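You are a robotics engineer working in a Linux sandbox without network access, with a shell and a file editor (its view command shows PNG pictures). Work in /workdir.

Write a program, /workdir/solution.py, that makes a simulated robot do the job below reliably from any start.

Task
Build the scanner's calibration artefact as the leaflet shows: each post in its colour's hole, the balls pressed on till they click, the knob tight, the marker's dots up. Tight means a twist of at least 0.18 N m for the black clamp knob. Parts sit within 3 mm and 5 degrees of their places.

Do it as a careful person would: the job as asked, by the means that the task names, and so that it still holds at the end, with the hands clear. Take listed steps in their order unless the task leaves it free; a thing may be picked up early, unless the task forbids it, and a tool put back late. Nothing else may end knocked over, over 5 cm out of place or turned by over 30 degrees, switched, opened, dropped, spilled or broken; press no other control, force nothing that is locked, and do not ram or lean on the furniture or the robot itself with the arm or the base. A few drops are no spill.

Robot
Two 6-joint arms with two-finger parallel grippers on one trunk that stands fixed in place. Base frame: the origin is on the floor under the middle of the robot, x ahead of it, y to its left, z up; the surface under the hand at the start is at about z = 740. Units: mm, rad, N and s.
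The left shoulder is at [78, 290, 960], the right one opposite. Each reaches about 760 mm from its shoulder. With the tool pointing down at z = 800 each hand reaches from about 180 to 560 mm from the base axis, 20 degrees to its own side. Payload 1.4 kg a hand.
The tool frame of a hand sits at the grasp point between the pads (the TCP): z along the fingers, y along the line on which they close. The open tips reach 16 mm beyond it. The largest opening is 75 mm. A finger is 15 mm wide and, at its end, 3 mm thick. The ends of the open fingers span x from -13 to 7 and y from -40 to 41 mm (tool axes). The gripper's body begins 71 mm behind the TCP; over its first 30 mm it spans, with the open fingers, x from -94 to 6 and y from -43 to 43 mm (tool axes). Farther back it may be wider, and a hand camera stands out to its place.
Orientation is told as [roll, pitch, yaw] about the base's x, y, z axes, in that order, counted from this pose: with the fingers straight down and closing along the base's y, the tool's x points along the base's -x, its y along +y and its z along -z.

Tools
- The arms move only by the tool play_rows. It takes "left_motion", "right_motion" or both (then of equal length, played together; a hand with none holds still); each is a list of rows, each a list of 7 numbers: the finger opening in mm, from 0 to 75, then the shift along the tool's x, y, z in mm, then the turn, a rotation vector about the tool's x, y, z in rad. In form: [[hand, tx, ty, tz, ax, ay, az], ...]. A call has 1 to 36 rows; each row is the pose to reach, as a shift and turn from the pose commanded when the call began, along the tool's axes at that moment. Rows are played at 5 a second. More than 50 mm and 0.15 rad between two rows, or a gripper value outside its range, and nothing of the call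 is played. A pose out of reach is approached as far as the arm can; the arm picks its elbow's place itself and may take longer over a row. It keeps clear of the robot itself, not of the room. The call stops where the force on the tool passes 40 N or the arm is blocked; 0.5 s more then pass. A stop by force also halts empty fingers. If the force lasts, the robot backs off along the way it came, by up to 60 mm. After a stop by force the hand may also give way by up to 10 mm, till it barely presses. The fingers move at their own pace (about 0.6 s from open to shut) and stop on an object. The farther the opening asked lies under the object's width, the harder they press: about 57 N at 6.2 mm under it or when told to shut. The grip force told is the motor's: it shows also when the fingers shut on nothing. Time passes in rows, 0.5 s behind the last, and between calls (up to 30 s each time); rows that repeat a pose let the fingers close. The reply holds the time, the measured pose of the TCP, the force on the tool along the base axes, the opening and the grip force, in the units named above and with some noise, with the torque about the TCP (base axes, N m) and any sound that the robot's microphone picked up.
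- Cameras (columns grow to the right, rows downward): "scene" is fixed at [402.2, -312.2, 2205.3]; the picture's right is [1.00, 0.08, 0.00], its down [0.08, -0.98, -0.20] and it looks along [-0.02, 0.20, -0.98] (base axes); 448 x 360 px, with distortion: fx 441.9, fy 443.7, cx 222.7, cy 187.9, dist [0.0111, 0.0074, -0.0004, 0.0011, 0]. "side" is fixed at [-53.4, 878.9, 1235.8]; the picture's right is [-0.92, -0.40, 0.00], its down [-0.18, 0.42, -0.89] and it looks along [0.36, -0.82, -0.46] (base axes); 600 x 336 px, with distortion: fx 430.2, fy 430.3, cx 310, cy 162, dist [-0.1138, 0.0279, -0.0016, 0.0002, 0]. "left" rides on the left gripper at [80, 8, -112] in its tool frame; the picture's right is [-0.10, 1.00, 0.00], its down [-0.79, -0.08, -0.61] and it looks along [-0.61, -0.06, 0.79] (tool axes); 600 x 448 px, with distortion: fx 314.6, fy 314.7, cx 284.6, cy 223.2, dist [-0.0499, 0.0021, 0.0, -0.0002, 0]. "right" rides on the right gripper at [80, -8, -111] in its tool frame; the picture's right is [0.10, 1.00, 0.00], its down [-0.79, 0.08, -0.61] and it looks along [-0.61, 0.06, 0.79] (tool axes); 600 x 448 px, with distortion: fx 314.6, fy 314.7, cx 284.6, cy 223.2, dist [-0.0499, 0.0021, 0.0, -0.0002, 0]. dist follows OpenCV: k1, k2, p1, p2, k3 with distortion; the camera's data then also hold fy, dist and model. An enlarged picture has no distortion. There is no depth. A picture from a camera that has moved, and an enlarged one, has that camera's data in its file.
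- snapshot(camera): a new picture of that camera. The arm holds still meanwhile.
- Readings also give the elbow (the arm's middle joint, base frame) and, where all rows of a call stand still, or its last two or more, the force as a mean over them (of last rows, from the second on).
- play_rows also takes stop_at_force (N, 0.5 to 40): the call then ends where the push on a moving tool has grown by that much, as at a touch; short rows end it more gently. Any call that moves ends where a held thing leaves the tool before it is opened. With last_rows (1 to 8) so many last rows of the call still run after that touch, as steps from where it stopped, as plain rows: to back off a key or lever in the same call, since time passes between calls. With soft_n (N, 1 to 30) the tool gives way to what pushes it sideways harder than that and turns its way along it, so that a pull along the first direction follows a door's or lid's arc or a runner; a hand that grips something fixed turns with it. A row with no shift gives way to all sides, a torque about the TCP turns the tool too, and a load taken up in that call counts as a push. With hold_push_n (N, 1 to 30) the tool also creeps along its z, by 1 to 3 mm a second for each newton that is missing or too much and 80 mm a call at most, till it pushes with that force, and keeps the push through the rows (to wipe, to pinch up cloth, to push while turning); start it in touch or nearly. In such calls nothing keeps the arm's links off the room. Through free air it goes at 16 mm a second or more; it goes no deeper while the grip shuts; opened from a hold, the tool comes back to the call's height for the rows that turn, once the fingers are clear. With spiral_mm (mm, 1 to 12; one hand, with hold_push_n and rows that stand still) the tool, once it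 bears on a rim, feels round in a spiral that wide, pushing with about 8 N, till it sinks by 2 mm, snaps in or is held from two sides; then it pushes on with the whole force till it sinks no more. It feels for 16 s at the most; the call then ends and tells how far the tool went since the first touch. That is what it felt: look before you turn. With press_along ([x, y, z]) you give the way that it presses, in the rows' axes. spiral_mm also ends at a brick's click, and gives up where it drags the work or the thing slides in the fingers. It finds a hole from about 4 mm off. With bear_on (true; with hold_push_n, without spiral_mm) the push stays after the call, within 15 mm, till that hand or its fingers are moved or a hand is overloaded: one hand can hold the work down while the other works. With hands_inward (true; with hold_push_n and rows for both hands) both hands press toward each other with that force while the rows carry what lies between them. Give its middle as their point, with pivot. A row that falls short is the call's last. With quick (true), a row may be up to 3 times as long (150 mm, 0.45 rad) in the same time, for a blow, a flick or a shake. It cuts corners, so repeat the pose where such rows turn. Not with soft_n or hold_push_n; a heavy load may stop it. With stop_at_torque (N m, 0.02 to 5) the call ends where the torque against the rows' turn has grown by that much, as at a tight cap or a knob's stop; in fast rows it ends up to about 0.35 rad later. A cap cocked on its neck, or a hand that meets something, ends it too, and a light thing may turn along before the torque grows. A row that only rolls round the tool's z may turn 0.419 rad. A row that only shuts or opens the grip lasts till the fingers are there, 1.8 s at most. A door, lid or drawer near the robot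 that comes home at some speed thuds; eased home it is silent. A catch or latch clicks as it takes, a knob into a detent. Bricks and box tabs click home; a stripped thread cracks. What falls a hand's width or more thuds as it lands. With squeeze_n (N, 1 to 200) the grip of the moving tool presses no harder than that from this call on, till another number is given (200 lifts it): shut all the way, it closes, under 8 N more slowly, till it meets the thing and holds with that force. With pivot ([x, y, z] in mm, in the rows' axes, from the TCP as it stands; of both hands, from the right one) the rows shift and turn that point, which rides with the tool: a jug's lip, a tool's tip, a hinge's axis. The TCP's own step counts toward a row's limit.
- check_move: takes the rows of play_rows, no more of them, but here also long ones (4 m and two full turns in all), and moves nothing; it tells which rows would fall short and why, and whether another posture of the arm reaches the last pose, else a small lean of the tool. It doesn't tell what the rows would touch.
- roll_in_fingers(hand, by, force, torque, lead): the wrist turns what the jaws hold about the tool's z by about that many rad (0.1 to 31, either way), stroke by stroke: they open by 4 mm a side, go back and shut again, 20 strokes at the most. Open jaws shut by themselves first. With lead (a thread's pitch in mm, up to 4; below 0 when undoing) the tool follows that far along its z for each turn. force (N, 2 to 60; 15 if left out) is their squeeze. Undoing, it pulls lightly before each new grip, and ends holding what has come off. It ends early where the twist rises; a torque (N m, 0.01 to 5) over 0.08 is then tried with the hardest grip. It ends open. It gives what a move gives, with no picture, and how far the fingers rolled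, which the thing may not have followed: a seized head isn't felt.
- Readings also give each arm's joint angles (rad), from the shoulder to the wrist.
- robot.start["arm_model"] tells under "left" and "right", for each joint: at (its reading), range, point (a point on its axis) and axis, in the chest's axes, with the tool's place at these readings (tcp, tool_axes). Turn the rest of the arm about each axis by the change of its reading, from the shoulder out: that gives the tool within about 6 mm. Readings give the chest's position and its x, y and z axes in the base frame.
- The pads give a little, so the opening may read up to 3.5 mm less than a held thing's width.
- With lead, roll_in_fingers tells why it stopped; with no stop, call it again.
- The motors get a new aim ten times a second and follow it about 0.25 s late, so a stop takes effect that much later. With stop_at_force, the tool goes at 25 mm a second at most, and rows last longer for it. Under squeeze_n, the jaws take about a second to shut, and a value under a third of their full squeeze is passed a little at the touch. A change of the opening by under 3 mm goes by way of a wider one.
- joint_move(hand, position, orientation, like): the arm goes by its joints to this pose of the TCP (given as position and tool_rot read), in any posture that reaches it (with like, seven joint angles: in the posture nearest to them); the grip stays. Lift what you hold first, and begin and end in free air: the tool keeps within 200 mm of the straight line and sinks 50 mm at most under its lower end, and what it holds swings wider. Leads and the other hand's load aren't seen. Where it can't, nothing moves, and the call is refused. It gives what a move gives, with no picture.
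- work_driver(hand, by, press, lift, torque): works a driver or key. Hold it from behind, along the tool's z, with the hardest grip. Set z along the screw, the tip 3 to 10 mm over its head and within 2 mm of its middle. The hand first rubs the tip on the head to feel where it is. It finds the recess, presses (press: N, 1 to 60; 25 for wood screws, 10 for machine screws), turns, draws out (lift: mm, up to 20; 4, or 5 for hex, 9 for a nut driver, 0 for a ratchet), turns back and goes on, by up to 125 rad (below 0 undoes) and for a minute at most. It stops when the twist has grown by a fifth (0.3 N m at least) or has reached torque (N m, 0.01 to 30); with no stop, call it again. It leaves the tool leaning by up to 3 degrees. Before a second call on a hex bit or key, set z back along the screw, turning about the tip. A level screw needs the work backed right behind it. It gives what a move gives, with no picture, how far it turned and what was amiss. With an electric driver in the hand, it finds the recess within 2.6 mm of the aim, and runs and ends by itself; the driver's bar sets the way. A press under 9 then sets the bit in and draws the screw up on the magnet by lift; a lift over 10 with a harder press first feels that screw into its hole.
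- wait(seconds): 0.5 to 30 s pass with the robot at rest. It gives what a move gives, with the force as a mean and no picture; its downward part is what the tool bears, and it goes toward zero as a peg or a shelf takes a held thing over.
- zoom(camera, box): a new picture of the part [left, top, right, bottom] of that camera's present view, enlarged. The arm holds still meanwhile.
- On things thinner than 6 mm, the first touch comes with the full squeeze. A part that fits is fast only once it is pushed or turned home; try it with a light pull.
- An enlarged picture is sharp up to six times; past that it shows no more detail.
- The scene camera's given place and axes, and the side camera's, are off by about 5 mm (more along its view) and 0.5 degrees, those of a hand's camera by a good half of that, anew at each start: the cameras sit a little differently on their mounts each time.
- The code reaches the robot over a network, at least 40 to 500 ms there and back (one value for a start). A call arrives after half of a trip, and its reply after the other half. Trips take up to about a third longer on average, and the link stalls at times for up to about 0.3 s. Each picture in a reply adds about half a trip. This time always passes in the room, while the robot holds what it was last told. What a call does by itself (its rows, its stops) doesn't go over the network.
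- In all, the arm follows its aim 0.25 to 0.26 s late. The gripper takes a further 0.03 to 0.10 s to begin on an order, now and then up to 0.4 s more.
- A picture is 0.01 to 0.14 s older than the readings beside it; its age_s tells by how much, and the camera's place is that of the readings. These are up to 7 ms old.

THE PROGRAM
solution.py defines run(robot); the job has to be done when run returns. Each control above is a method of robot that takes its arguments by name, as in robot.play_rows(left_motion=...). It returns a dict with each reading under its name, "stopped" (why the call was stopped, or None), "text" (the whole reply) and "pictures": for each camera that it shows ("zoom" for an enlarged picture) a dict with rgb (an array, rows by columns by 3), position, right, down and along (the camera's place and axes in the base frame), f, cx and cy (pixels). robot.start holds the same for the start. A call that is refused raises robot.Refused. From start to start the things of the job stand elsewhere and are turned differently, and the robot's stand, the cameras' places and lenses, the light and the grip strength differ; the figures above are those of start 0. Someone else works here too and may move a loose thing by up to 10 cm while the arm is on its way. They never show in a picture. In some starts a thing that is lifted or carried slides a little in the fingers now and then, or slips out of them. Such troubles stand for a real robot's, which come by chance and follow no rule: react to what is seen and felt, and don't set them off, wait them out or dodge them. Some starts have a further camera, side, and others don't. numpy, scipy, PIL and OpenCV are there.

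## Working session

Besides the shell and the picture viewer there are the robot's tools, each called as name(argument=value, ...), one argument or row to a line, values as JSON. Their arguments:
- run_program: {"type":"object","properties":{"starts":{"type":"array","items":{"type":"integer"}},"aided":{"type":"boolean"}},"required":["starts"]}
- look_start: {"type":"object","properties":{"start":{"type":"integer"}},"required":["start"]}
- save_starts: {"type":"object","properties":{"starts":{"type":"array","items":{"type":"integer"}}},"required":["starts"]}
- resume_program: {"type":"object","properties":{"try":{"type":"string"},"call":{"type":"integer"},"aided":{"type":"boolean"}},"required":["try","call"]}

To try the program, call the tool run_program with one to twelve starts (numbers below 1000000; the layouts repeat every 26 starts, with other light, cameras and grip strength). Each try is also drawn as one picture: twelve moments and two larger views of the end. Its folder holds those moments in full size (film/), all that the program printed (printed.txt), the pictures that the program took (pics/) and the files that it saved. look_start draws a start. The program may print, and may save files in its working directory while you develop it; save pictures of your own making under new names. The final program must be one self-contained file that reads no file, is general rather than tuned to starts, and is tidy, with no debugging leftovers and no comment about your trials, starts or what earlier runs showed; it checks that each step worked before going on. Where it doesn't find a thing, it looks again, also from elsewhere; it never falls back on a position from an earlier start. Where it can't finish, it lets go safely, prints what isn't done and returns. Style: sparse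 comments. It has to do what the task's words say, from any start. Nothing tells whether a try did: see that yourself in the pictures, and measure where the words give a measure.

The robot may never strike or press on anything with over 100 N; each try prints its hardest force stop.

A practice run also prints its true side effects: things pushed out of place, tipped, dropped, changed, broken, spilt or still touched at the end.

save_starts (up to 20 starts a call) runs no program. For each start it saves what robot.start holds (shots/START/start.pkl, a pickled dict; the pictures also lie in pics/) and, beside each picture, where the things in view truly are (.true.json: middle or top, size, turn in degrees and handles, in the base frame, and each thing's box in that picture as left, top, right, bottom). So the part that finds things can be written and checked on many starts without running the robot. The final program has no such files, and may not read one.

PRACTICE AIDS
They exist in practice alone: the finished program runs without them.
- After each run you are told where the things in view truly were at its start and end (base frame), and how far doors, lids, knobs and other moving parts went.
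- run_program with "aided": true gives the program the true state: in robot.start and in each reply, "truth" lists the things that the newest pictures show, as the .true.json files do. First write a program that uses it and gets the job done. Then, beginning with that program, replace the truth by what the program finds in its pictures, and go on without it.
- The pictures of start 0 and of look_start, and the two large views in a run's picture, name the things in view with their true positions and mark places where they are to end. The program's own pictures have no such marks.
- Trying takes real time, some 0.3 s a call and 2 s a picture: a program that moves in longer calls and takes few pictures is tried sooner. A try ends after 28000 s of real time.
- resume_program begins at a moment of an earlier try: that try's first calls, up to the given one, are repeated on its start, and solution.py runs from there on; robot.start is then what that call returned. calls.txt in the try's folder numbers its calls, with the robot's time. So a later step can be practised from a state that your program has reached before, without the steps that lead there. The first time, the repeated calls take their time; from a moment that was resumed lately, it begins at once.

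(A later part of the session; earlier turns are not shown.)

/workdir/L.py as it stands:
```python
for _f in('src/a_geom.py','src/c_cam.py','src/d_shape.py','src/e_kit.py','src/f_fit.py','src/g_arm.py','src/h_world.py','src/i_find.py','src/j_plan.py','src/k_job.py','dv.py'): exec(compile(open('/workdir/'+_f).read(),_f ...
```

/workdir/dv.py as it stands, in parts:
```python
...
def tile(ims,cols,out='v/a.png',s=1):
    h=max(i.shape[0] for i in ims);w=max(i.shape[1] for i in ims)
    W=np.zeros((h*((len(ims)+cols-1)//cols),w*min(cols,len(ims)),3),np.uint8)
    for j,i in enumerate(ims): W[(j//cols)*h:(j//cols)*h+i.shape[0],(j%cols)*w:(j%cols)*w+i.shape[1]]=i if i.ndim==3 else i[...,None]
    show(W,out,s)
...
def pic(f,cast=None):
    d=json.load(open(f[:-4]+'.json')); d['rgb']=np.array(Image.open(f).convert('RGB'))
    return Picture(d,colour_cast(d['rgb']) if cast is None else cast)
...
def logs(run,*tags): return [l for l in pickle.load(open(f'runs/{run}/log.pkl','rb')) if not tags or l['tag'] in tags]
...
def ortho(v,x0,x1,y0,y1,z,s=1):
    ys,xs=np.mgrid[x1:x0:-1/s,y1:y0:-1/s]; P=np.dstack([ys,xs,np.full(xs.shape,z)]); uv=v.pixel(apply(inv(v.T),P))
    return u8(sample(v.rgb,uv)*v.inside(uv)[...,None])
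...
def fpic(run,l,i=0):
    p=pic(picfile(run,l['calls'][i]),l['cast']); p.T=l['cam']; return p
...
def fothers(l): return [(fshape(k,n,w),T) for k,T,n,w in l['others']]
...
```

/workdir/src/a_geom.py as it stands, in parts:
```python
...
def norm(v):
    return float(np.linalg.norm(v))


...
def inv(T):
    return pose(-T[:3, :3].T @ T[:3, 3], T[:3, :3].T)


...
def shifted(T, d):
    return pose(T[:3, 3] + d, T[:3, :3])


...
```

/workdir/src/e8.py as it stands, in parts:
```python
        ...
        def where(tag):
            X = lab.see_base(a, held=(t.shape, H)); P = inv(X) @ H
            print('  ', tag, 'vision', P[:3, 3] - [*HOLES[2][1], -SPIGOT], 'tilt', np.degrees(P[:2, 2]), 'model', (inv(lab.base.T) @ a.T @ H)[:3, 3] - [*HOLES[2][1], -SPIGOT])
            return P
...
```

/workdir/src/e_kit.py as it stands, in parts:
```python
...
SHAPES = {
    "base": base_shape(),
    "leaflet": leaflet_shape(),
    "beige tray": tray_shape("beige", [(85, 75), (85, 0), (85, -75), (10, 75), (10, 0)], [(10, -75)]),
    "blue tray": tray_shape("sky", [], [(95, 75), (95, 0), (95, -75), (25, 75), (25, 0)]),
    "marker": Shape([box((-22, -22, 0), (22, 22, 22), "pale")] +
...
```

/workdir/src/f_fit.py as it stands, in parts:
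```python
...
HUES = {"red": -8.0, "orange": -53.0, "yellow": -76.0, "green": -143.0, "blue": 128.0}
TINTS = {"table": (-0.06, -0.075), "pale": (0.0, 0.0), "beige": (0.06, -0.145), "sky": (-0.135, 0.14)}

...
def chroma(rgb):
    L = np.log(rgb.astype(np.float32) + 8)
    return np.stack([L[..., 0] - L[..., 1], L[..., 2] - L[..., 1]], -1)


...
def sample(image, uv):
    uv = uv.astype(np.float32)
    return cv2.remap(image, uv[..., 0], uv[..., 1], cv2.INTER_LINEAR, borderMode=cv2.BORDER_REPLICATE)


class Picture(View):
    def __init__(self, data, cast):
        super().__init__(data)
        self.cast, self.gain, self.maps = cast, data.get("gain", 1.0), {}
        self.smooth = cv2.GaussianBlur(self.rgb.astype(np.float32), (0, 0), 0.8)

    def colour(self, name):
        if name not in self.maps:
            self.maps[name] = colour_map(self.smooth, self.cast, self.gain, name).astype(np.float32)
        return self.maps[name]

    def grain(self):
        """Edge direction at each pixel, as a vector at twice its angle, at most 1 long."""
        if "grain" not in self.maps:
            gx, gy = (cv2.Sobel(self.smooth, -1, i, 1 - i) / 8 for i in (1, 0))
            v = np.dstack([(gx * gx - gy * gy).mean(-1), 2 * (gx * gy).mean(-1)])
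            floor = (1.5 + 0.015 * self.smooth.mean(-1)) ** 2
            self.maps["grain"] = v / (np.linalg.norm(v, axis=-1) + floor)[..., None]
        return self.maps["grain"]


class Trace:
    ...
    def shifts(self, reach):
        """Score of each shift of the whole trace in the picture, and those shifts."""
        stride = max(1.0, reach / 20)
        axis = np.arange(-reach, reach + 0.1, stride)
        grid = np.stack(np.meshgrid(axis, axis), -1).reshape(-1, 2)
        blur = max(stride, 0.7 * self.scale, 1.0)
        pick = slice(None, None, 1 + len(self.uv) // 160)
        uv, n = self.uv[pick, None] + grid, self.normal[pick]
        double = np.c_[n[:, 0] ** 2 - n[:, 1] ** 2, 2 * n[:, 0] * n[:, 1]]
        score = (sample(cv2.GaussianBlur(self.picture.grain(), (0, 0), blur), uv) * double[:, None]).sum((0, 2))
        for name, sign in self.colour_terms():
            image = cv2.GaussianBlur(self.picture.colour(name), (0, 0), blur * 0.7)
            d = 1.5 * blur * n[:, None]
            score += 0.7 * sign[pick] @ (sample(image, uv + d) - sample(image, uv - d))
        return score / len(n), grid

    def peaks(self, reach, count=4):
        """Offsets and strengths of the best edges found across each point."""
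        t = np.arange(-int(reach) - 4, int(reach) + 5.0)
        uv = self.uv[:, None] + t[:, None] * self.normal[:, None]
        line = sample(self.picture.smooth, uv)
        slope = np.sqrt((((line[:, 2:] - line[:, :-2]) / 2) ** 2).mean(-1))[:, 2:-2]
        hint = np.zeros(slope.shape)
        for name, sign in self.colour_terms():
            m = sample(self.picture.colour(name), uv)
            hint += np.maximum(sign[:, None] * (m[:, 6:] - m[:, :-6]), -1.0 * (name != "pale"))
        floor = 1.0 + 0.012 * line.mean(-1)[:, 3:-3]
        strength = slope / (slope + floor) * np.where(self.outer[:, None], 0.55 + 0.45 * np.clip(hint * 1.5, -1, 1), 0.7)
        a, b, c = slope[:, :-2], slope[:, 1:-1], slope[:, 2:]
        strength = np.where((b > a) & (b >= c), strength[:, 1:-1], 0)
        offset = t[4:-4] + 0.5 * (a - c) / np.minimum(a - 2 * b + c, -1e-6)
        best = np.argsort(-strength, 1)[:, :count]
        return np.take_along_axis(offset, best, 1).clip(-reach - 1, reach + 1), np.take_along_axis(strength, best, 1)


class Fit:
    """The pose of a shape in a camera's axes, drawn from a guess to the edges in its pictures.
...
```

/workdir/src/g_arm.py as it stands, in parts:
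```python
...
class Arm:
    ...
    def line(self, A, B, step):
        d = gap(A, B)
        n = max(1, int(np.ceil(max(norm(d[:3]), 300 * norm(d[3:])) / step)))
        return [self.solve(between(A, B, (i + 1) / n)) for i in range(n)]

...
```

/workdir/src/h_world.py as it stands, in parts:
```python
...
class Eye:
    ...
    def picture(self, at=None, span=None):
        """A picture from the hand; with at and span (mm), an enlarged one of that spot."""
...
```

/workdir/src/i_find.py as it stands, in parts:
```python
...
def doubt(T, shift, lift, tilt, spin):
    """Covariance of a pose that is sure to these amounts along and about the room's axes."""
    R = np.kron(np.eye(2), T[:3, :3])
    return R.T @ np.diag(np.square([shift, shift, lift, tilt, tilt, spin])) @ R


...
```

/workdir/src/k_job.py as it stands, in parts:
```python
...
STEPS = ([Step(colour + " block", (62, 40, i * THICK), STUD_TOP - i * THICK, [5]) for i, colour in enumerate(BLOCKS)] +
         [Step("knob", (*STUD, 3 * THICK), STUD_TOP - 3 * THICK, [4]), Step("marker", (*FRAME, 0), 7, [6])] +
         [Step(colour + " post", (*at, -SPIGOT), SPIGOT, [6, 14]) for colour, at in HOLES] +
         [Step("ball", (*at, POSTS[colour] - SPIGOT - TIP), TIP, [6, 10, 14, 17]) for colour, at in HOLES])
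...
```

View /workdir/v/a.png

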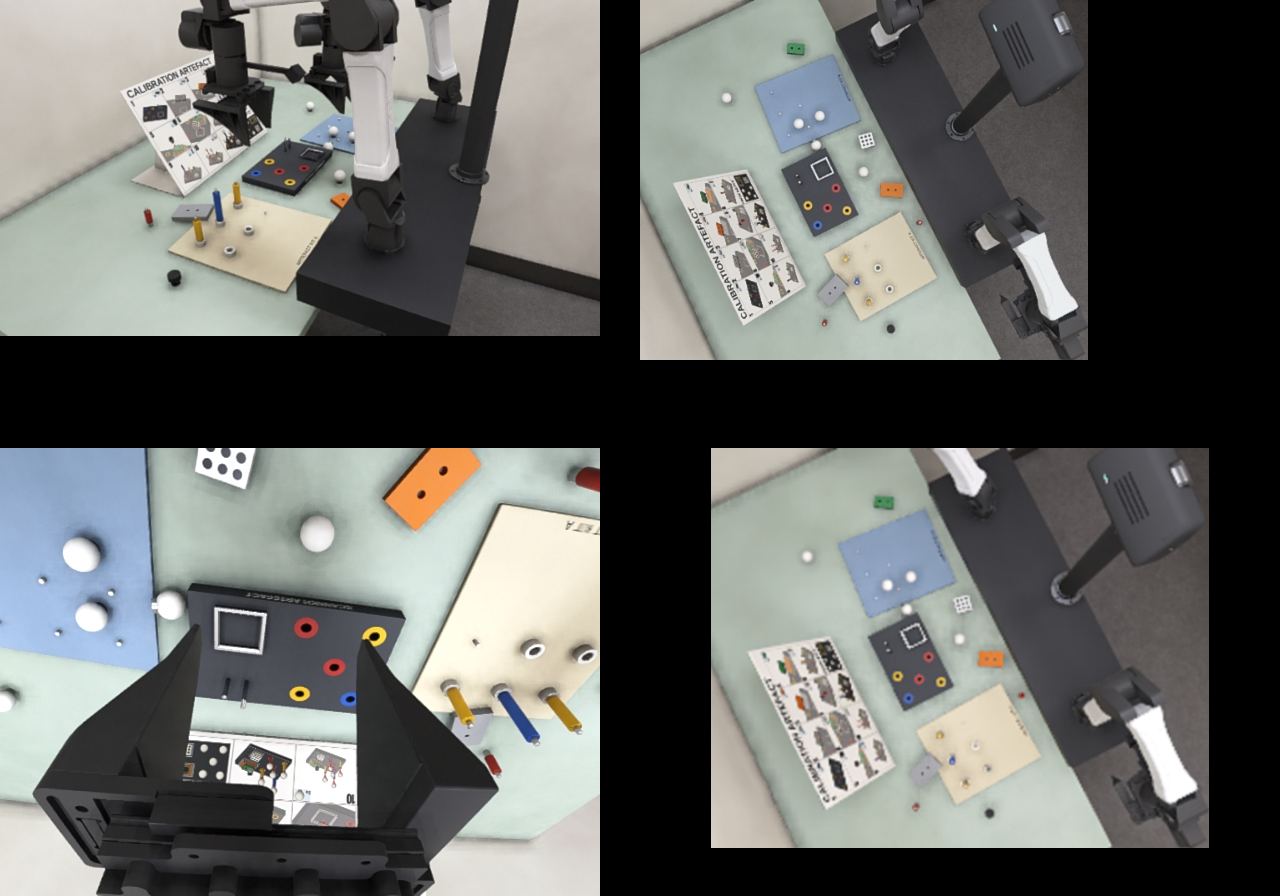

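```bash
cd /workdir && cat > t24.py <<'E'
exec(open('L.py').read())
ims=[]
for s in range(20):
    p=pic(f'shots/{s}/pics/000_scene.png'); a=ortho(p,100,1100,-1000,1000,740,0.15)
    fs=glob.glob(f'shots/{s}/pics/000_side.png')
    if fs:
        b=ortho(pic(fs[0]),100,1100,-1000,1000,740,0.15); a=np.where(a.sum(-1,keepdims=True)>0,a,b)
    for y in (-700,700): cv2.line(a,(int((1000-y)*.15),0),(int((1000-y)*.15),150),(255,0,0))
    cv2.line(a,(0,int(300*.15)),(300,int(300*.15)),(255,0,0)); cv2.putText(a,str(s),(3,14),0,.5,(255,255,0),1); ims.append(a)
tile(ims,4)
E
python3 t24.py
```

```text
(no output)
```

View /workdir/v/a.png

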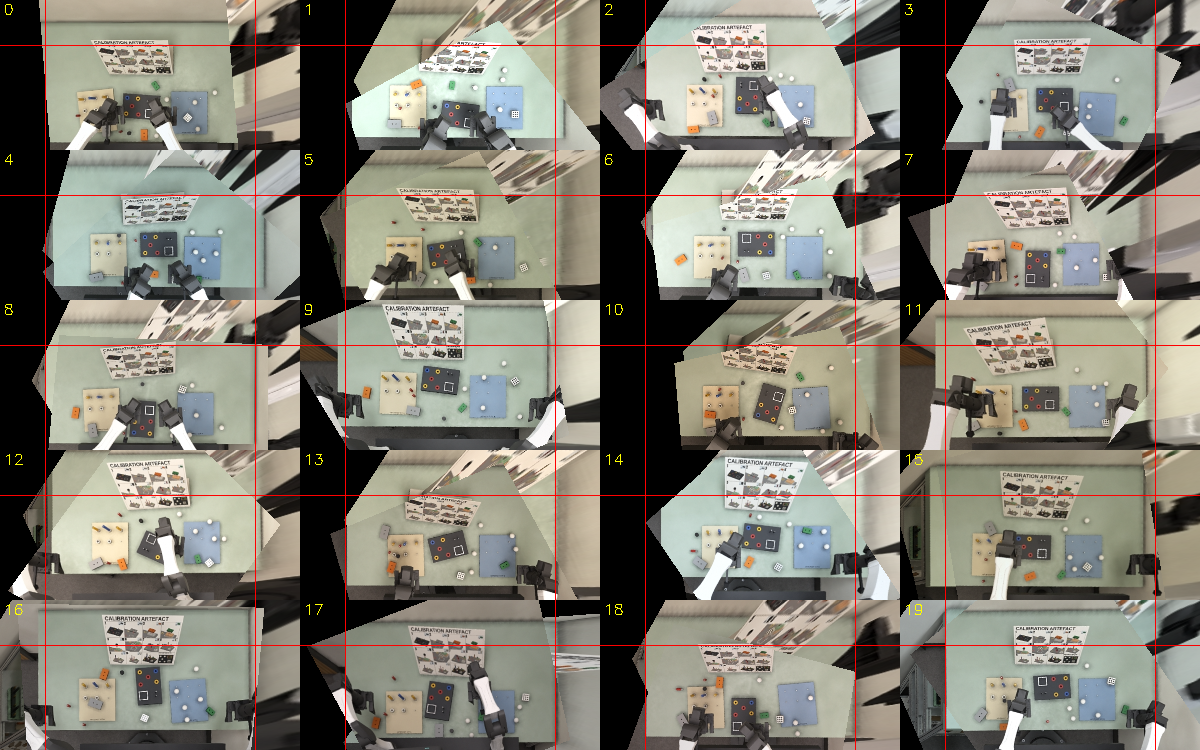

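```bash
cd /workdir && python3 - <<'E'
s=open('src/f_fit.py').read()
s=s.replace('''        self.smooth = cv2.GaussianBlur(self.rgb.astype(np.float32), (0, 0), 0.8)
''','''        self.smooth = cv2.GaussianBlur(self.rgb.astype(np.float32), (0, 0), 0.8)
        self.vivid = self.smooth + VIVID * cv2.GaussianBlur(self.smooth - self.smooth.mean(-1, keepdims=True), (0, 0), VB)
''')
s=s.replace("cv2.Sobel(self.smooth, -1, i, 1 - i)","cv2.Sobel(self.vivid, -1, i, 1 - i)").replace("line = sample(self.picture.smooth, uv)","line = sample(self.picture.vivid, uv)")
s=s.replace('TINTS = {','VIVID, VB = 0.0, 0.6\nTINTS = {',1)
open('src/f_fit.py','w').write(s)
E
cat > t25.py <<'E'
exec(open('L.py').read())
DEVSTEPS=STEPS
D=[]
for run in ['023_start%d'%s for s in(1,2,3,10)]+['017_start17','017_start6']:
    L=logs(run); last={(l['calls'][0],l['kind'],l['tag']):l for l in L if 'calls' in l}
    D+=[(run,l) for (c,k,tag),l in last.items() if tag=='sight' and k in('ball','grey block','marker') and (run,c) not in(('017_start17',566),('023_start10',40))]
for VIVID,VB in ((0,.6),(2,.6),(4,.8),(6,1.0)):
    rng=np.random.default_rng(0); tr=collections.defaultdict(list); fa=collections.defaultdict(list); er=[]
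    for run,l in D:
        p=fpic(run,l); oth=fothers(l); k=l['kind']; sh=SHAPES[k]; W=p.T@l['X']
        def go(T,search):
            for reach in (search,0):
                f=Fit([p],sh,inv(p.T)@T,doubt(T,search/2,min(search/4,5),0.012,0.1),oth,reach); T=p.T@f.T
            return f,T
        f,T=go(shifted(W,rng.normal(0,[3,3,1.5])),20); tr[k].append(f.support); er.append(norm(T[:3,3]-W[:3,3]))
        for a in rng.uniform(0,6.28,2):
            f,T=go(shifted(W,(sh.reach+24)*np.array([np.cos(a),np.sin(a),0])),15)
            if f.count>25 and norm(T[:3,3]-W[:3,3])>8: fa[k].append(f.support)
    print(VIVID,np.percentile(er,[50,90,100]))
    for k in tr: print('  ',k,'TRUE',np.sort(tr[k])[:7],'FALSE',np.sort(fa[k])[-5:])
E
python3 t25.py
```

```text
0 [0.04 0.14 7.06]
   ball TRUE [0.17 0.29 0.3  0.32 0.35 0.42 0.43] FALSE [0.15 0.15 0.16 0.16 0.2 ]
   grey block TRUE [0.39 0.55 0.63 0.64 0.69 0.72 0.86] FALSE [0.15 0.16 0.16 0.17 0.39]
   marker TRUE [0.48 0.48 0.49 0.6 ] FALSE [0.08 0.1  0.11 0.12 0.12]
2 [0.04 0.15 6.92]
   ball TRUE [0.18 0.29 0.31 0.33 0.35 0.42 0.44] FALSE [0.15 0.16 0.16 0.18 0.19]
   grey block TRUE [0.39 0.56 0.66 0.66 0.69 0.72 0.86] FALSE [0.17 0.17 0.17 0.2  0.4 ]
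   marker TRUE [0.48 0.48 0.49 0.61] FALSE [0.1  0.11 0.11 0.12 0.14]
4 [0.05 0.2  2.75]
   ball TRUE [0.3  0.3  0.31 0.35 0.36 0.42 0.45] FALSE [0.15 0.15 0.16 0.18 0.21]
   grey block TRUE [0.39 0.57 0.68 0.68 0.69 0.73 0.86] FALSE [0.17 0.18 0.19 0.2  0.4 ]
   marker TRUE [0.49 0.49 0.49 0.61] FALSE [0.1  0.11 0.13 0.13 0.15]
6 [0.07 0.22 4.5 ]
   ball TRUE [0.3  0.32 0.32 0.36 0.38 0.42 0.46] FALSE [0.15 0.15 0.16 0.19 0.2 ]
   grey block TRUE [0.37 0.4  0.69 0.69 0.7  0.73 0.86] FALSE [0.17 0.19 0.2  0.2  0.4 ]
   marker TRUE [0.49 0.49 0.49 0.61] FALSE [0.11 0.13 0.14 0.16 0.16]
```

```bash
cd /workdir && python3 - <<'E'
s=open('src/f_fit.py').read()
s=s.replace('''    def grain(self):''','''    def cue(self, name):
        """A map that rises toward the named colour; a white thing in shade is still less green than the table."""
        if name != "pale":
            return self.colour(name)
        if "warm" not in self.maps:
            warmth = np.clip(chroma(self.smooth)[..., 0] - self.cast[0], -0.1, 0.03) / 0.07
            self.maps["warm"] = np.float32(0.5 * self.colour(name) + warmth)
        return self.maps["warm"]

    def grain(self):''')
s=s.replace("image = cv2.GaussianBlur(self.picture.colour(name), (0, 0), blur * 0.7)","image = cv2.GaussianBlur(self.picture.cue(name), (0, 0), blur * 0.7)")
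s=s.replace("m = sample(self.picture.colour(name), uv)","m = sample(self.picture.cue(name), uv)")
s=s.replace("VIVID, VB = 0.0, 0.6","VIVID, VB = 3.0, 0.8")
open('src/f_fit.py','w').write(s)
E
sed -i 's/for VIVID,VB in .*/for VIVID,VB in ((0,.6),(3,.8)):/' t25.py; python3 t25.py; cat t10.py
```

```text
0 [0.07 0.26 4.47]
   ball TRUE [0.37 0.44 0.47 0.48 0.48 0.5  0.51] FALSE [0.16 0.18 0.18 0.21 0.24]
   grey block TRUE [0.4  0.51 0.62 0.7  0.7  0.8  0.81] FALSE [0.11 0.13 0.16 0.24 0.37]
   marker TRUE [0.48 0.53 0.59 0.6 ] FALSE [0.07 0.08 0.12 0.14 0.25]
3 [0.08 0.25 4.5 ]
   ball TRUE [0.46 0.47 0.49 0.5  0.5  0.53 0.54] FALSE [0.18 0.19 0.19 0.2  0.27]
   grey block TRUE [0.42 0.51 0.66 0.71 0.74 0.8  0.81] FALSE [0.12 0.14 0.18 0.26 0.38]
   marker TRUE [0.49 0.53 0.6  0.61] FALSE [0.08 0.08 0.13 0.17 0.25]
exec(open('L.py').read())
import time
from collections import Counter
NAMES = {'artefact base': 'base', 'long post': 'blue post', 'medium post': 'yellow post', 'short post': 'red post', 'large step block': 'grey block',
         'medium step block': 'orange block', 'small step block': 'green block', 'dot marker block': 'marker', 'reference ball': 'ball', 'black clamp knob': 'knob'}
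def one(n):
    p=sv(n); known=[]; t0=time.time(); out=[]
    for kind,c in [('leaflet',1),('beige tray',1),('blue tray',1),('base',1)]+list(Counter(PARTS).items()):
        f=find(p,kind,c,known,RESTS['post'] if kind=='red post' else None)
        known+=[t for s,t in f[:c]]
        out.append(kind[:3]+' '+'/'.join('%.0f'%(100*s) for s,t in f[:c])+'(%.0f)'%(100*f[c][0] if len(f)>c else 0))
    pickle.dump([(t.kind,t.T) for t in known],open(f'sv/found{n}.pkl','wb'))
    err=[]
    for t in p.truth:
        c=min((k for k in known if k.kind==NAMES[t['name']]),key=lambda k:norm(k.middle[:2]-t['centre'][:2])); err.append([*t['centre'][:2],*(c.middle[:2]-t['centre'][:2]),np.degrees(angle(c.T[:3,2],UP))-t['tilt']])
    err=np.array(err); b=err[0]; A=np.c_[np.r_[np.tile([1,0],(16,1)),np.tile([0,1],(16,1))],np.r_[-err[:,1],err[:,0]]]; y=np.r_[err[:,2],err[:,3]]; x=np.linalg.lstsq(A,y,rcond=None)[0]; r=np.hypot(*(y-A@x).reshape(2,-1))
    return f"{n} {time.time()-t0:.0f}s "+' '.join(out)+f"\n    shift {b[2:4]} yaw {np.degrees(x[2]):.1f} res max {r.max():.1f} ({p.truth[r.argmax()]['name']}) mean {r.mean():.1f} tilt errs {[(t['name'],round(e)) for t,e in zip(p.truth,err[:,4]) if abs(e)>3]}"
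if __name__=='__main__':
    from multiprocessing import Pool
    cv2.setNumThreads(1)
    with Pool(2) as P:
        for s in P.imap(one,[int(a) for a in sys.argv[1:]] or SV): print(s,flush=True)
```

```bash
cd /workdir && ls && cat lib.txt && wc -l src/*.py | tail -50
```

```text
L.py
__pycache__
build.sh
cal.pkl
cal2.pkl
dv.py
k0.py
k1.py
lib.txt
m0.py
m1.py
m10.py
m11.py
m12.py
m2.py
m3.py
m4.py
m5.py
m6.py
m7.py
m8.py
m9.py
mont.py
nt.sh
old
pics
runs
shots
solution.py
src
start0
sv
t1.py
t10.py
t11.py
t12.py
t13.py
t14.py
t15.py
t16.py
t17.py
t18.py
t19.py
t2.py
t20.py
t21.py
t22.py
t23.py
t24.py
t25.py
t3.py
t4.py
t5.py
t6.py
t7.py
t8.py
t9.py
tab.py
v
a_geom.py c_cam.py d_shape.py e_kit.py f_fit.py g_arm.py h_world.py i_find.py j_plan.py k_job.py x_dev.py
   158 src/a_geom.py
    44 src/b_arm0.py
    36 src/c_cam.py
   149 src/d_shape.py
    38 src/e1.py
    19 src/e10.py
    30 src/e11.py
    54 src/e12.py
    49 src/e13.py
    16 src/e14.py
    22 src/e15.py
    17 src/e16.py
    12 src/e17.py
    36 src/e18.py
    24 src/e19.py
    25 src/e2.py
    25 src/e20.py
    35 src/e3.py
    31 src/e4.py
    25 src/e5.py
    85 src/e6.py
    20 src/e7.py
    21 src/e8.py
    21 src/e9.py
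   106 src/e_kit.py
   194 src/f_fit.py
   205 src/g_arm.py
    90 src/h_world.py
   173 src/i_find.py
   140 src/j_plan.py
   504 src/k_job.py
    67 src/x_dev.py
  2471 total
```

```bash
cd /workdir && cat src/a_geom.py src/c_cam.py src/d_shape.py src/e_kit.py
```

```text
import collections
import functools
import itertools

import cv2
import numpy as np
from scipy import ndimage, optimize
from scipy.spatial import ConvexHull
from scipy.spatial.transform import Rotation

HANDS = ("left", "right")
UP = np.array([0.0, 0.0, 1.0])
DOWN = np.diag([-1.0, 1.0, -1.0])


def unit(v):
    v = np.asarray(v, float)
    return v / np.maximum(np.linalg.norm(v, axis=-1, keepdims=True), 1e-12)


def norm(v):
    return float(np.linalg.norm(v))


def wrap(a, period=2 * np.pi):
    return (a + period / 2) % period - period / 2


def turn(v):
    return cv2.Rodrigues(np.asarray(v, float))[0]


def turn_of(R):
    return Rotation.from_matrix(R[:3, :3]).as_rotvec()


def rx(a):
    return turn([a, 0, 0])


def ry(a):
    return turn([0, a, 0])


def rz(a):
    return turn([0, 0, a])


def pose(p=(0, 0, 0), R=None):
    T = np.eye(4)
    T[:3, 3] = p
    if R is not None:
        T[:3, :3] = R
    return T


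def inv(T):
    return pose(-T[:3, :3].T @ T[:3, 3], T[:3, :3].T)


def apply(T, P):
    return np.asarray(P, float) @ T[:3, :3].T + T[:3, 3]


def shifted(T, d):
    return pose(T[:3, 3] + d, T[:3, :3])


def twist(x):
    return pose(x[:3], turn(x[3:6]))


def gap(A, B):
    """Shift and turn from A to B, along A's axes."""
    D = inv(A) @ B
    return np.r_[D[:3, 3], turn_of(D)]


def between(A, B, t):
    return A @ twist(gap(A, B) * t)


def swing(a, b):
    """The least rotation that takes direction a to b."""
    a, b = unit(a), unit(b)
    c = np.cross(a, b)
    if norm(c) < 1e-9:
        return np.eye(3) if a @ b > 0 else turn(np.pi * unit(np.cross(a, [0.6, 0.8, 0.1])))
    return turn(unit(c) * np.arctan2(norm(c), a @ b))


def angle(a, b):
    return float(np.arccos(np.clip(unit(a) @ unit(b), -1, 1)))


def heading(T):
    return float(np.arctan2(T[1, 0], T[0, 0]))


def tool_axes(yaw, lean=0.0, side=0.0):
    """Fingers down, leaning forward by lean about their closing line."""
    return rz(yaw) @ ry(-lean) @ rx(side) @ DOWN


# Arm: yaw, three pitch joints, a sideways joint and a roll.

SIDE = {"left": 1.0, "right": -1.0}
UPPER, FORE, FORE_BEND, WRIST = 264.0, 252.24, 0.2402, 74.0
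WRIST_IN_TOOL = np.array([-44.0, 0.0, -166.3])
Q_LOW = np.array([-2.583, -1.536, 0.36, -1.536, 0.035, -2.059])
Q_HIGH = np.array([3.019, 2.059, 3.054, 1.536, 3.107, 2.059])


def arm_frames(hand, q):
    """Points and axes of the six joints, and the tool's pose."""
    s = SIDE[hand]
    R = rz(-s * q[0])
    foot = np.array([60.0, 300.0 * s, 960.0])
    shoulder = foot + 20 * R[:, 0]
    elbow = shoulder + R @ ry(q[1]) @ [0, 0, UPPER]
    knuckle = elbow + R @ ry(q[1] + q[2] - FORE_BEND) @ [0, 0, FORE]
    R4 = R @ ry(q[1] + q[2] + q[3] - np.pi)
    wrist = knuckle - WRIST * R4[:, 2]
    R5 = R4 @ rx(s * (q[4] - np.pi / 2))
    tool = R5 @ rz(s * q[5]) @ DOWN
    points = np.array([foot, shoulder, elbow, knuckle, wrist, wrist])
    axes = np.array([-s * UP, R[:, 1], R[:, 1], R[:, 1], s * R4[:, 0], s * R5[:, 2]])
    return points, axes, pose(wrist - tool @ WRIST_IN_TOOL, tool)


def fk(hand, q):
    return arm_frames(hand, q)[2]


def ik(hand, T, offset=0.0):
    """Joint readings for one pose or a stack of poses, and their margin to the joints' ends."""
    s = SIDE[hand]
    R = T[..., :3, :3]
    w = T[..., :3, 3] + R @ WRIST_IN_TOOL - [60.0, 300.0 * s, 960.0]
    yaw = np.arctan2(w[..., 1], w[..., 0])
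    c, n = np.cos(yaw)[..., None], np.sin(yaw)[..., None]
    M = R @ DOWN
    row0, row1 = c * M[..., 0, :] + n * M[..., 1, :], c * M[..., 1, :] - n * M[..., 0, :]
    pitch = np.arctan2(row0[..., 2], M[..., 2, 2])
    side = -np.arcsin(np.clip(row1[..., 2], -1, 1))
    roll = np.arctan2(row1[..., 0], row1[..., 1])
    dr = np.hypot(w[..., 0], w[..., 1]) + WRIST * np.sin(pitch) - 20
    dz = w[..., 2] + WRIST * np.cos(pitch)
    cosine = (dr ** 2 + dz ** 2 - UPPER ** 2 - FORE ** 2) / (2 * UPPER * FORE)
    full = np.arccos(np.clip(cosine, -1, 1))
    bend = np.maximum(full, 0.25)
    q1 = np.arctan2(dr, dz) - np.arctan2(FORE * np.sin(bend), UPPER + FORE * np.cos(bend))
    q2 = bend + FORE_BEND
    q = np.stack([-s * yaw, q1, q2, pitch + np.pi - q1 - q2, s * side + np.pi / 2, s * roll], -1) - offset
    room = np.minimum(q - Q_LOW, Q_HIGH - q)
    bend = np.minimum(full, q[..., 2] - FORE_BEND)
    room[..., 2] = np.minimum((bend - 0.3) / 2 - np.maximum(cosine - 1, 0), room[..., 2])
    return q, room.min(-1)


class View:
    """A picture with its lens; points are given in the camera's own axes."""

    def __init__(self, data):
        self.rgb = np.ascontiguousarray(data["rgb"])
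        self.f = np.array([data["f"], data.get("fy", data["f"])], float)
        self.c = np.array([data["cx"], data["cy"]], float)
        self.dist = np.array(data.get("dist", np.zeros(5)), float)
        self.T = pose(data["position"], Rotation.from_matrix(
            np.array([data["right"], data["down"], data["along"]]).T).as_matrix())
        self.size = np.array(self.rgb.shape[1::-1])

    def pixel(self, P):
        P = np.asarray(P, float)
        n = np.clip(P[..., :2] / np.maximum(P[..., 2:], 1e-3), -2.0, 2.0)
        if self.dist.any():
            k1, k2, p1, p2, k3 = self.dist
            x, y = n[..., 0], n[..., 1]
            r = x * x + y * y
            g = 1 + r * (k1 + r * (k2 + r * k3))
            n = np.stack([x * g + 2 * p1 * x * y + p2 * (r + 2 * x * x),
                          y * g + p1 * (r + 2 * y * y) + 2 * p2 * x * y], -1)
        return n * self.f + self.c

    def ray(self, uv):
        uv = np.asarray(uv, float)
        d = np.concatenate([(uv - self.c) / self.f, np.ones(uv.shape[:-1] + (1,))], -1)
        if self.dist.any():
            for _ in range(6):
                d[..., :2] += (uv - self.pixel(d)) / self.f
        return d

    def inside(self, uv, edge=0.0):
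        return ((uv >= edge) & (uv <= self.size - 1 - edge)).all(-1)


def steps(a, b, step):
    n = max(2, int(round(norm(np.subtract(b, a)) / step)))
    return np.linspace(a, b, 2 * n + 1)[1::2]


class Hull:
    def __init__(self, corners, colour=None, lines=()):
        self.corners, self.colour, self.ends = np.array(corners, float), colour, lines
        self.planes = np.unique(ConvexHull(self.corners).equations.round(5), axis=0)
        self.lines = [(self.corners[i], self.corners[j]) for i, j in lines]

    def moved(self, d):
        return Hull(self.corners + d, self.colour, self.ends)

    def distance(self, P):
        return (P @ self.planes[:, :3].T + self.planes[:, 3]).max(-1)

    def cut(self, eye, rays, grow=0.0):
        return clip_rays(self.planes, eye, rays, grow)

    def outline(self, eye, step):
        runs = [(steps(a, b, step), unit(b - a)) for a, b in self.lines]
        return [(P, np.broadcast_to(d, P.shape)) for P, d in runs]

    def skin(self):
        return np.vstack([self.corners] + [steps(a, b, 8.0) for a, b in self.lines])


class Rod:
    """An upright cylinder; edges names its drawn edges: bottom, side, top."""

    def __init__(self, radius, low, high, colour=None, at=(0, 0), edges="bst"):
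        self.radius, self.low, self.high, self.colour, self.edges = radius, low, high, colour, edges
        self.at = np.array([*at, 0.0])
        self.planes = np.array([[0, 0, -1.0, low], [0, 0, 1.0, -high]])

    def moved(self, d):
        return Rod(self.radius, self.low + d[2], self.high + d[2], self.colour, (self.at + d)[:2], self.edges)

    def distance(self, P):
        d = np.linalg.norm((P - self.at)[..., :2], axis=-1) - self.radius
        return np.maximum(d, np.maximum(self.low - P[..., 2], P[..., 2] - self.high))

    def cut(self, eye, rays, grow=0.0):
        a, b = clip_rays(self.planes, eye, rays, grow)
        c, d = clip_round((eye - self.at)[:2], rays[:, :2], self.radius + grow)
        return np.maximum(a, c), np.minimum(b, d)

    def outline(self, eye, step):
        runs = [circle(self.at + z * UP, UP, self.radius, step)
                for z, name in ((self.low, "b"), (self.high, "t")) if name in self.edges]
        e = (eye - self.at)[:2]
        if "s" in self.edges and norm(e) > 1.2 * self.radius:
            for s in (-1, 1):
                a = np.arctan2(e[1], e[0]) + s * np.arccos(self.radius / norm(e))
                foot = self.at + self.radius * np.array([np.cos(a), np.sin(a), 0])
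                P = steps(foot + self.low * UP, foot + self.high * UP, step)
                runs.append((P, np.broadcast_to(UP, P.shape)))
        return runs

    def skin(self):
        levels = np.linspace(self.low, self.high, 2 + int((self.high - self.low) / 8))
        return np.vstack([circle(self.at + z * UP, UP, self.radius, 6.0, 8)[0] for z in levels])


class Globe:
    def __init__(self, radius, at, colour=None):
        self.radius, self.at, self.colour = radius, np.array(at, float), colour

    def moved(self, d):
        return Globe(self.radius, self.at + d, self.colour)

    def distance(self, P):
        return np.linalg.norm(P - self.at, axis=-1) - self.radius

    def cut(self, eye, rays, grow=0.0):
        return clip_round(eye - self.at, rays, self.radius + grow)

    def outline(self, eye, step):
        e = eye - self.at
        k = (self.radius / norm(e)) ** 2
        return [circle(self.at + k * e, e, self.radius * np.sqrt(1 - k), step)]

    def skin(self):
        z = np.linspace(-1, 1, 70)
        a = 2.4 * np.arange(70)
        return self.at + self.radius * np.c_[np.sqrt(1 - z * z) * np.cos(a), np.sqrt(1 - z * z) * np.sin(a), z]


def circle(at, axis, radius, step, least=12):
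    a = np.linspace(0, 2 * np.pi, max(least, int(2 * np.pi * radius / step)), endpoint=False)[:, None]
    u, v = swing(UP, axis).T[:2]
    return at + radius * (np.cos(a) * u + np.sin(a) * v), np.cos(a) * v - np.sin(a) * u


def clip_rays(planes, eye, rays, grow):
    speed = rays @ planes[:, :3].T
    speed[np.abs(speed) < 1e-9] = 1e-9
    t = (grow - planes[:, :3] @ eye - planes[:, 3]) / speed
    return np.where(speed < 0, t, -np.inf).max(1), np.where(speed > 0, t, np.inf).min(1)


def clip_round(eye, rays, radius):
    a, b = (rays * rays).sum(1) + 1e-12, rays @ eye
    root = b * b - a * (eye @ eye - radius ** 2)
    half = np.sqrt(np.maximum(root, 0))
    return np.where(root > 0, (-b - half) / a, np.inf), (-b + half) / a


def box(low, high, colour=None, edges="bst"):
    corners = list(itertools.product(*zip(low, high)))
    lines = {"b": [(0, 2), (2, 6), (6, 4), (4, 0)], "s": [(0, 1), (2, 3), (4, 5), (6, 7)],
             "t": [(1, 3), (3, 7), (7, 5), (5, 1)]}
    return Hull(corners, colour, [line for name in edges for line in lines[name]])


def disc(radius, z, colour, at):
    return Rod(radius, z - 0.5, z, colour, at, "t")


class Shape:
    def __init__(self, solids, middle=0.0):
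        self.solids, self.middle = solids, middle * UP
        self.skin = np.vstack([s.skin() for s in solids])
        self.reach = np.linalg.norm(self.skin - self.middle, axis=1).max()

    def distance(self, P):
        return np.min([s.distance(P) for s in self.solids], 0)

    def first_hit(self, eye, P, grow=0.0):
        """Where the rays to P first meet the shape (1 is at P), and on which solid."""
        cuts = [s.cut(eye, P - eye, grow) for s in self.solids]
        t = np.array([np.where((a < b) & (b > 0), a, np.inf) for a, b in cuts])
        return t.min(0), t.argmin(0)

    def colours(self, eye, P):
        t, solid = self.first_hit(eye, P)
        return t, np.where(np.isfinite(t), np.array([s.colour or "" for s in self.solids])[solid], "")

    def edges(self, eye, step):
        """Edge points seen from eye, the way across each, and the colours on its two sides."""
        runs = [run for s in self.solids for run in s.outline(eye, step)]
        P, along = np.vstack([r[0] for r in runs]), np.vstack([r[1] for r in runs])
        across = np.cross(along, unit(P - eye))
        keep = (self.first_hit(eye, P, -0.2)[0] > 1) & (np.linalg.norm(across, axis=1) > 0.25)
        P, along, across = P[keep], along[keep], unit(across[keep])
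        return P, along, across, [self.colours(eye, P + s * across)[1] for s in (-0.6, 0.6)]


# The kit, in mm. A part's origin is the middle of its underside, the base's the middle of its top.

TABLE_Z, PLATE, TRAY = 740.0, 22.0, 8.0
HOLES = (("red", (-57.0, 0.0)), ("red", (-12.0, -52.0)), ("yellow", (-22.0, 52.0)),
         ("yellow", (-92.0, -52.0)), ("blue", (-92.0, 52.0)))
STUD, PIN, FRAME = (50.0, 40.0), (74.0, 40.0), (62.0, -40.0)
STUD_TOP, PIN_TOP = 48.0, 35.0
BLOCKS = {"grey": (88.0, 54.0), "orange": (72.0, 44.0), "green": (56.0, 34.0)}
POSTS = {"red": 52.0, "yellow": 74.0, "blue": 96.0}
THICK, SPIGOT, TIP = 12.0, 13.0, 9.0
BALL_R, BALL_Z = 16.0, 20.0


def base_shape(ring=13.5, hole=6.1, outer=28.1, inner=23.0, high=7.0):
    solids = [box((-120, -80, -20), (120, 80, 0), "dark")]
    for colour, at in HOLES:
        solids += [disc(ring, 0.1, colour, at), disc(hole, 0.15, "dark", at)]
    x, y = FRAME
    for k in range(4):
        R = rz(k * np.pi / 2)
        corners = [R @ [u, v * u, z] + [x, y, 0] for z in (0, high) for u in (inner, outer) for v in (-1, 1)]
        solids.append(Hull(corners, None, [(6, 7)]))
    solids += [Rod(2.8, 0, STUD_TOP, None, STUD, ""), Rod(2.9, 0, PIN_TOP, None, PIN, "")]
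    return Shape(solids)


def block_shape(colour):
    a, b = np.divide(BLOCKS[colour], 2)
    tint = "pale" if colour == "grey" else colour
    return Shape([box((-a, -b, 0), (a, b, THICK), tint)] +
                 [disc(3.5, THICK + 0.05, None, (x, 0)) for x in (-12, 12)], THICK / 2)


def post_shape(colour):
    top = POSTS[colour]
    return Shape([Rod(8.0, SPIGOT, top - TIP, colour), Rod(6.0, 0, SPIGOT, edges="s"),
                  Rod(3.5, top - TIP, top - 1, edges="s")], top / 2)


def tray_shape(colour, sockets, pins):
    return Shape([box((-140, -120, 0), (140, 120, TRAY), colour)] +
                 [Rod(11.5, TRAY, TRAY + 12, None, at, "t") for at in sockets] +
                 [Rod(3.5, TRAY, TRAY + 9, None, at, "") for at in pins], TRAY)


def leaflet_shape():
    corners = [ry(np.pi / 6) @ p for p in itertools.product((0, 3), (-210, 210), (0, 297))]
    return Shape([Hull(corners, "pale", [(0, 2), (0, 1), (2, 3), (1, 3)])])


SHAPES = {
    "base": base_shape(),
    "leaflet": leaflet_shape(),
    "beige tray": tray_shape("beige", [(85, 75), (85, 0), (85, -75), (10, 75), (10, 0)], [(10, -75)]),
    "blue tray": tray_shape("sky", [], [(95, 75), (95, 0), (95, -75), (25, 75), (25, 0)]),
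    "marker": Shape([box((-22, -22, 0), (22, 22, 22), "pale")] +
                    [disc(4.0, 22.05, None, (12.9 * x, 12.9 * y)) for x in (-1, 0, 1) for y in (-1, 0, 1)], 11),
    "knob": Shape([Rod(12.92, 12.8, 24, "dark", edges="bs"), Rod(12.42, 24, 25, "dark", edges="t"),
                   Rod(7.0, 2, 12.8, "dark", edges="s"), Rod(8.8, 0, 2, "dark", edges="bs")], 14),
    "ball": Shape([Globe(BALL_R, BALL_Z * UP, "pale"), Rod(8.0, 0, 7, edges="bs")], BALL_Z),
    **{colour + " block": block_shape(colour) for colour in BLOCKS},
    **{colour + " post": post_shape(colour) for colour in POSTS},
}


PARTS = ["grey block", "orange block", "green block", "knob", "marker", "red post", "red post",
         "yellow post", "yellow post", "blue post"] + ["ball"] * 5
LYING, OVER = ry(np.pi / 2), ry(np.pi)
RESTS = {"block": [np.eye(3)], "marker": [np.eye(3), LYING, OVER], "knob": [np.eye(3), LYING, OVER],
         "post": [np.eye(3), LYING], "ball": [np.eye(3), ry(np.radians(66))]}


def family(kind):
    return kind.split()[-1]


def is_round(kind):
    return family(kind) in ("post", "ball", "knob")


FINGER = ((16, -7, 1.7), (4, -17.5, 4.1), (-10, -26.6, 6.3), (-28, -38, 13.55), (-43, -49, 19.9))


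def finger_piece(width, side, levels, lines):
    return Hull([(x, side * (width / 2 + 0.25 + y), z) for z, front, thick in levels
                 for x in (front, 6) for y in (0, thick)], "dark", lines)


def finger_shape(width):
    return Shape([finger_piece(width, side, pair, [(0, 4), (3, 7)])
                  for side in (-1, 1) for pair in zip(FINGER, FINGER[1:])])


@functools.lru_cache(None)
def hand_shape(width):
    """The fingers and the gripper's body, in the tool's axes."""
    pieces = [(FINGER[0], FINGER[1], FINGER[2]), (FINGER[2], (-43, -52, 20)), ((-41, -70, 21), (-52, -94, 27), (-71, -94, 27))]
    lines = [(0, 4), (1, 5), (2, 6), (3, 7)]
    return Shape([finger_piece(width, side, levels, lines) for side in (-1, 1) for levels in pieces] +
                 [box((-94, -45, -92), (6, 45, -66), "dark")])


def nominal_mount(hand):
    return pose((80, 8 * SIDE[hand], -111.6), rz(np.radians(90 + 5.6 * SIDE[hand])) @ rx(np.radians(-37.78)))
```

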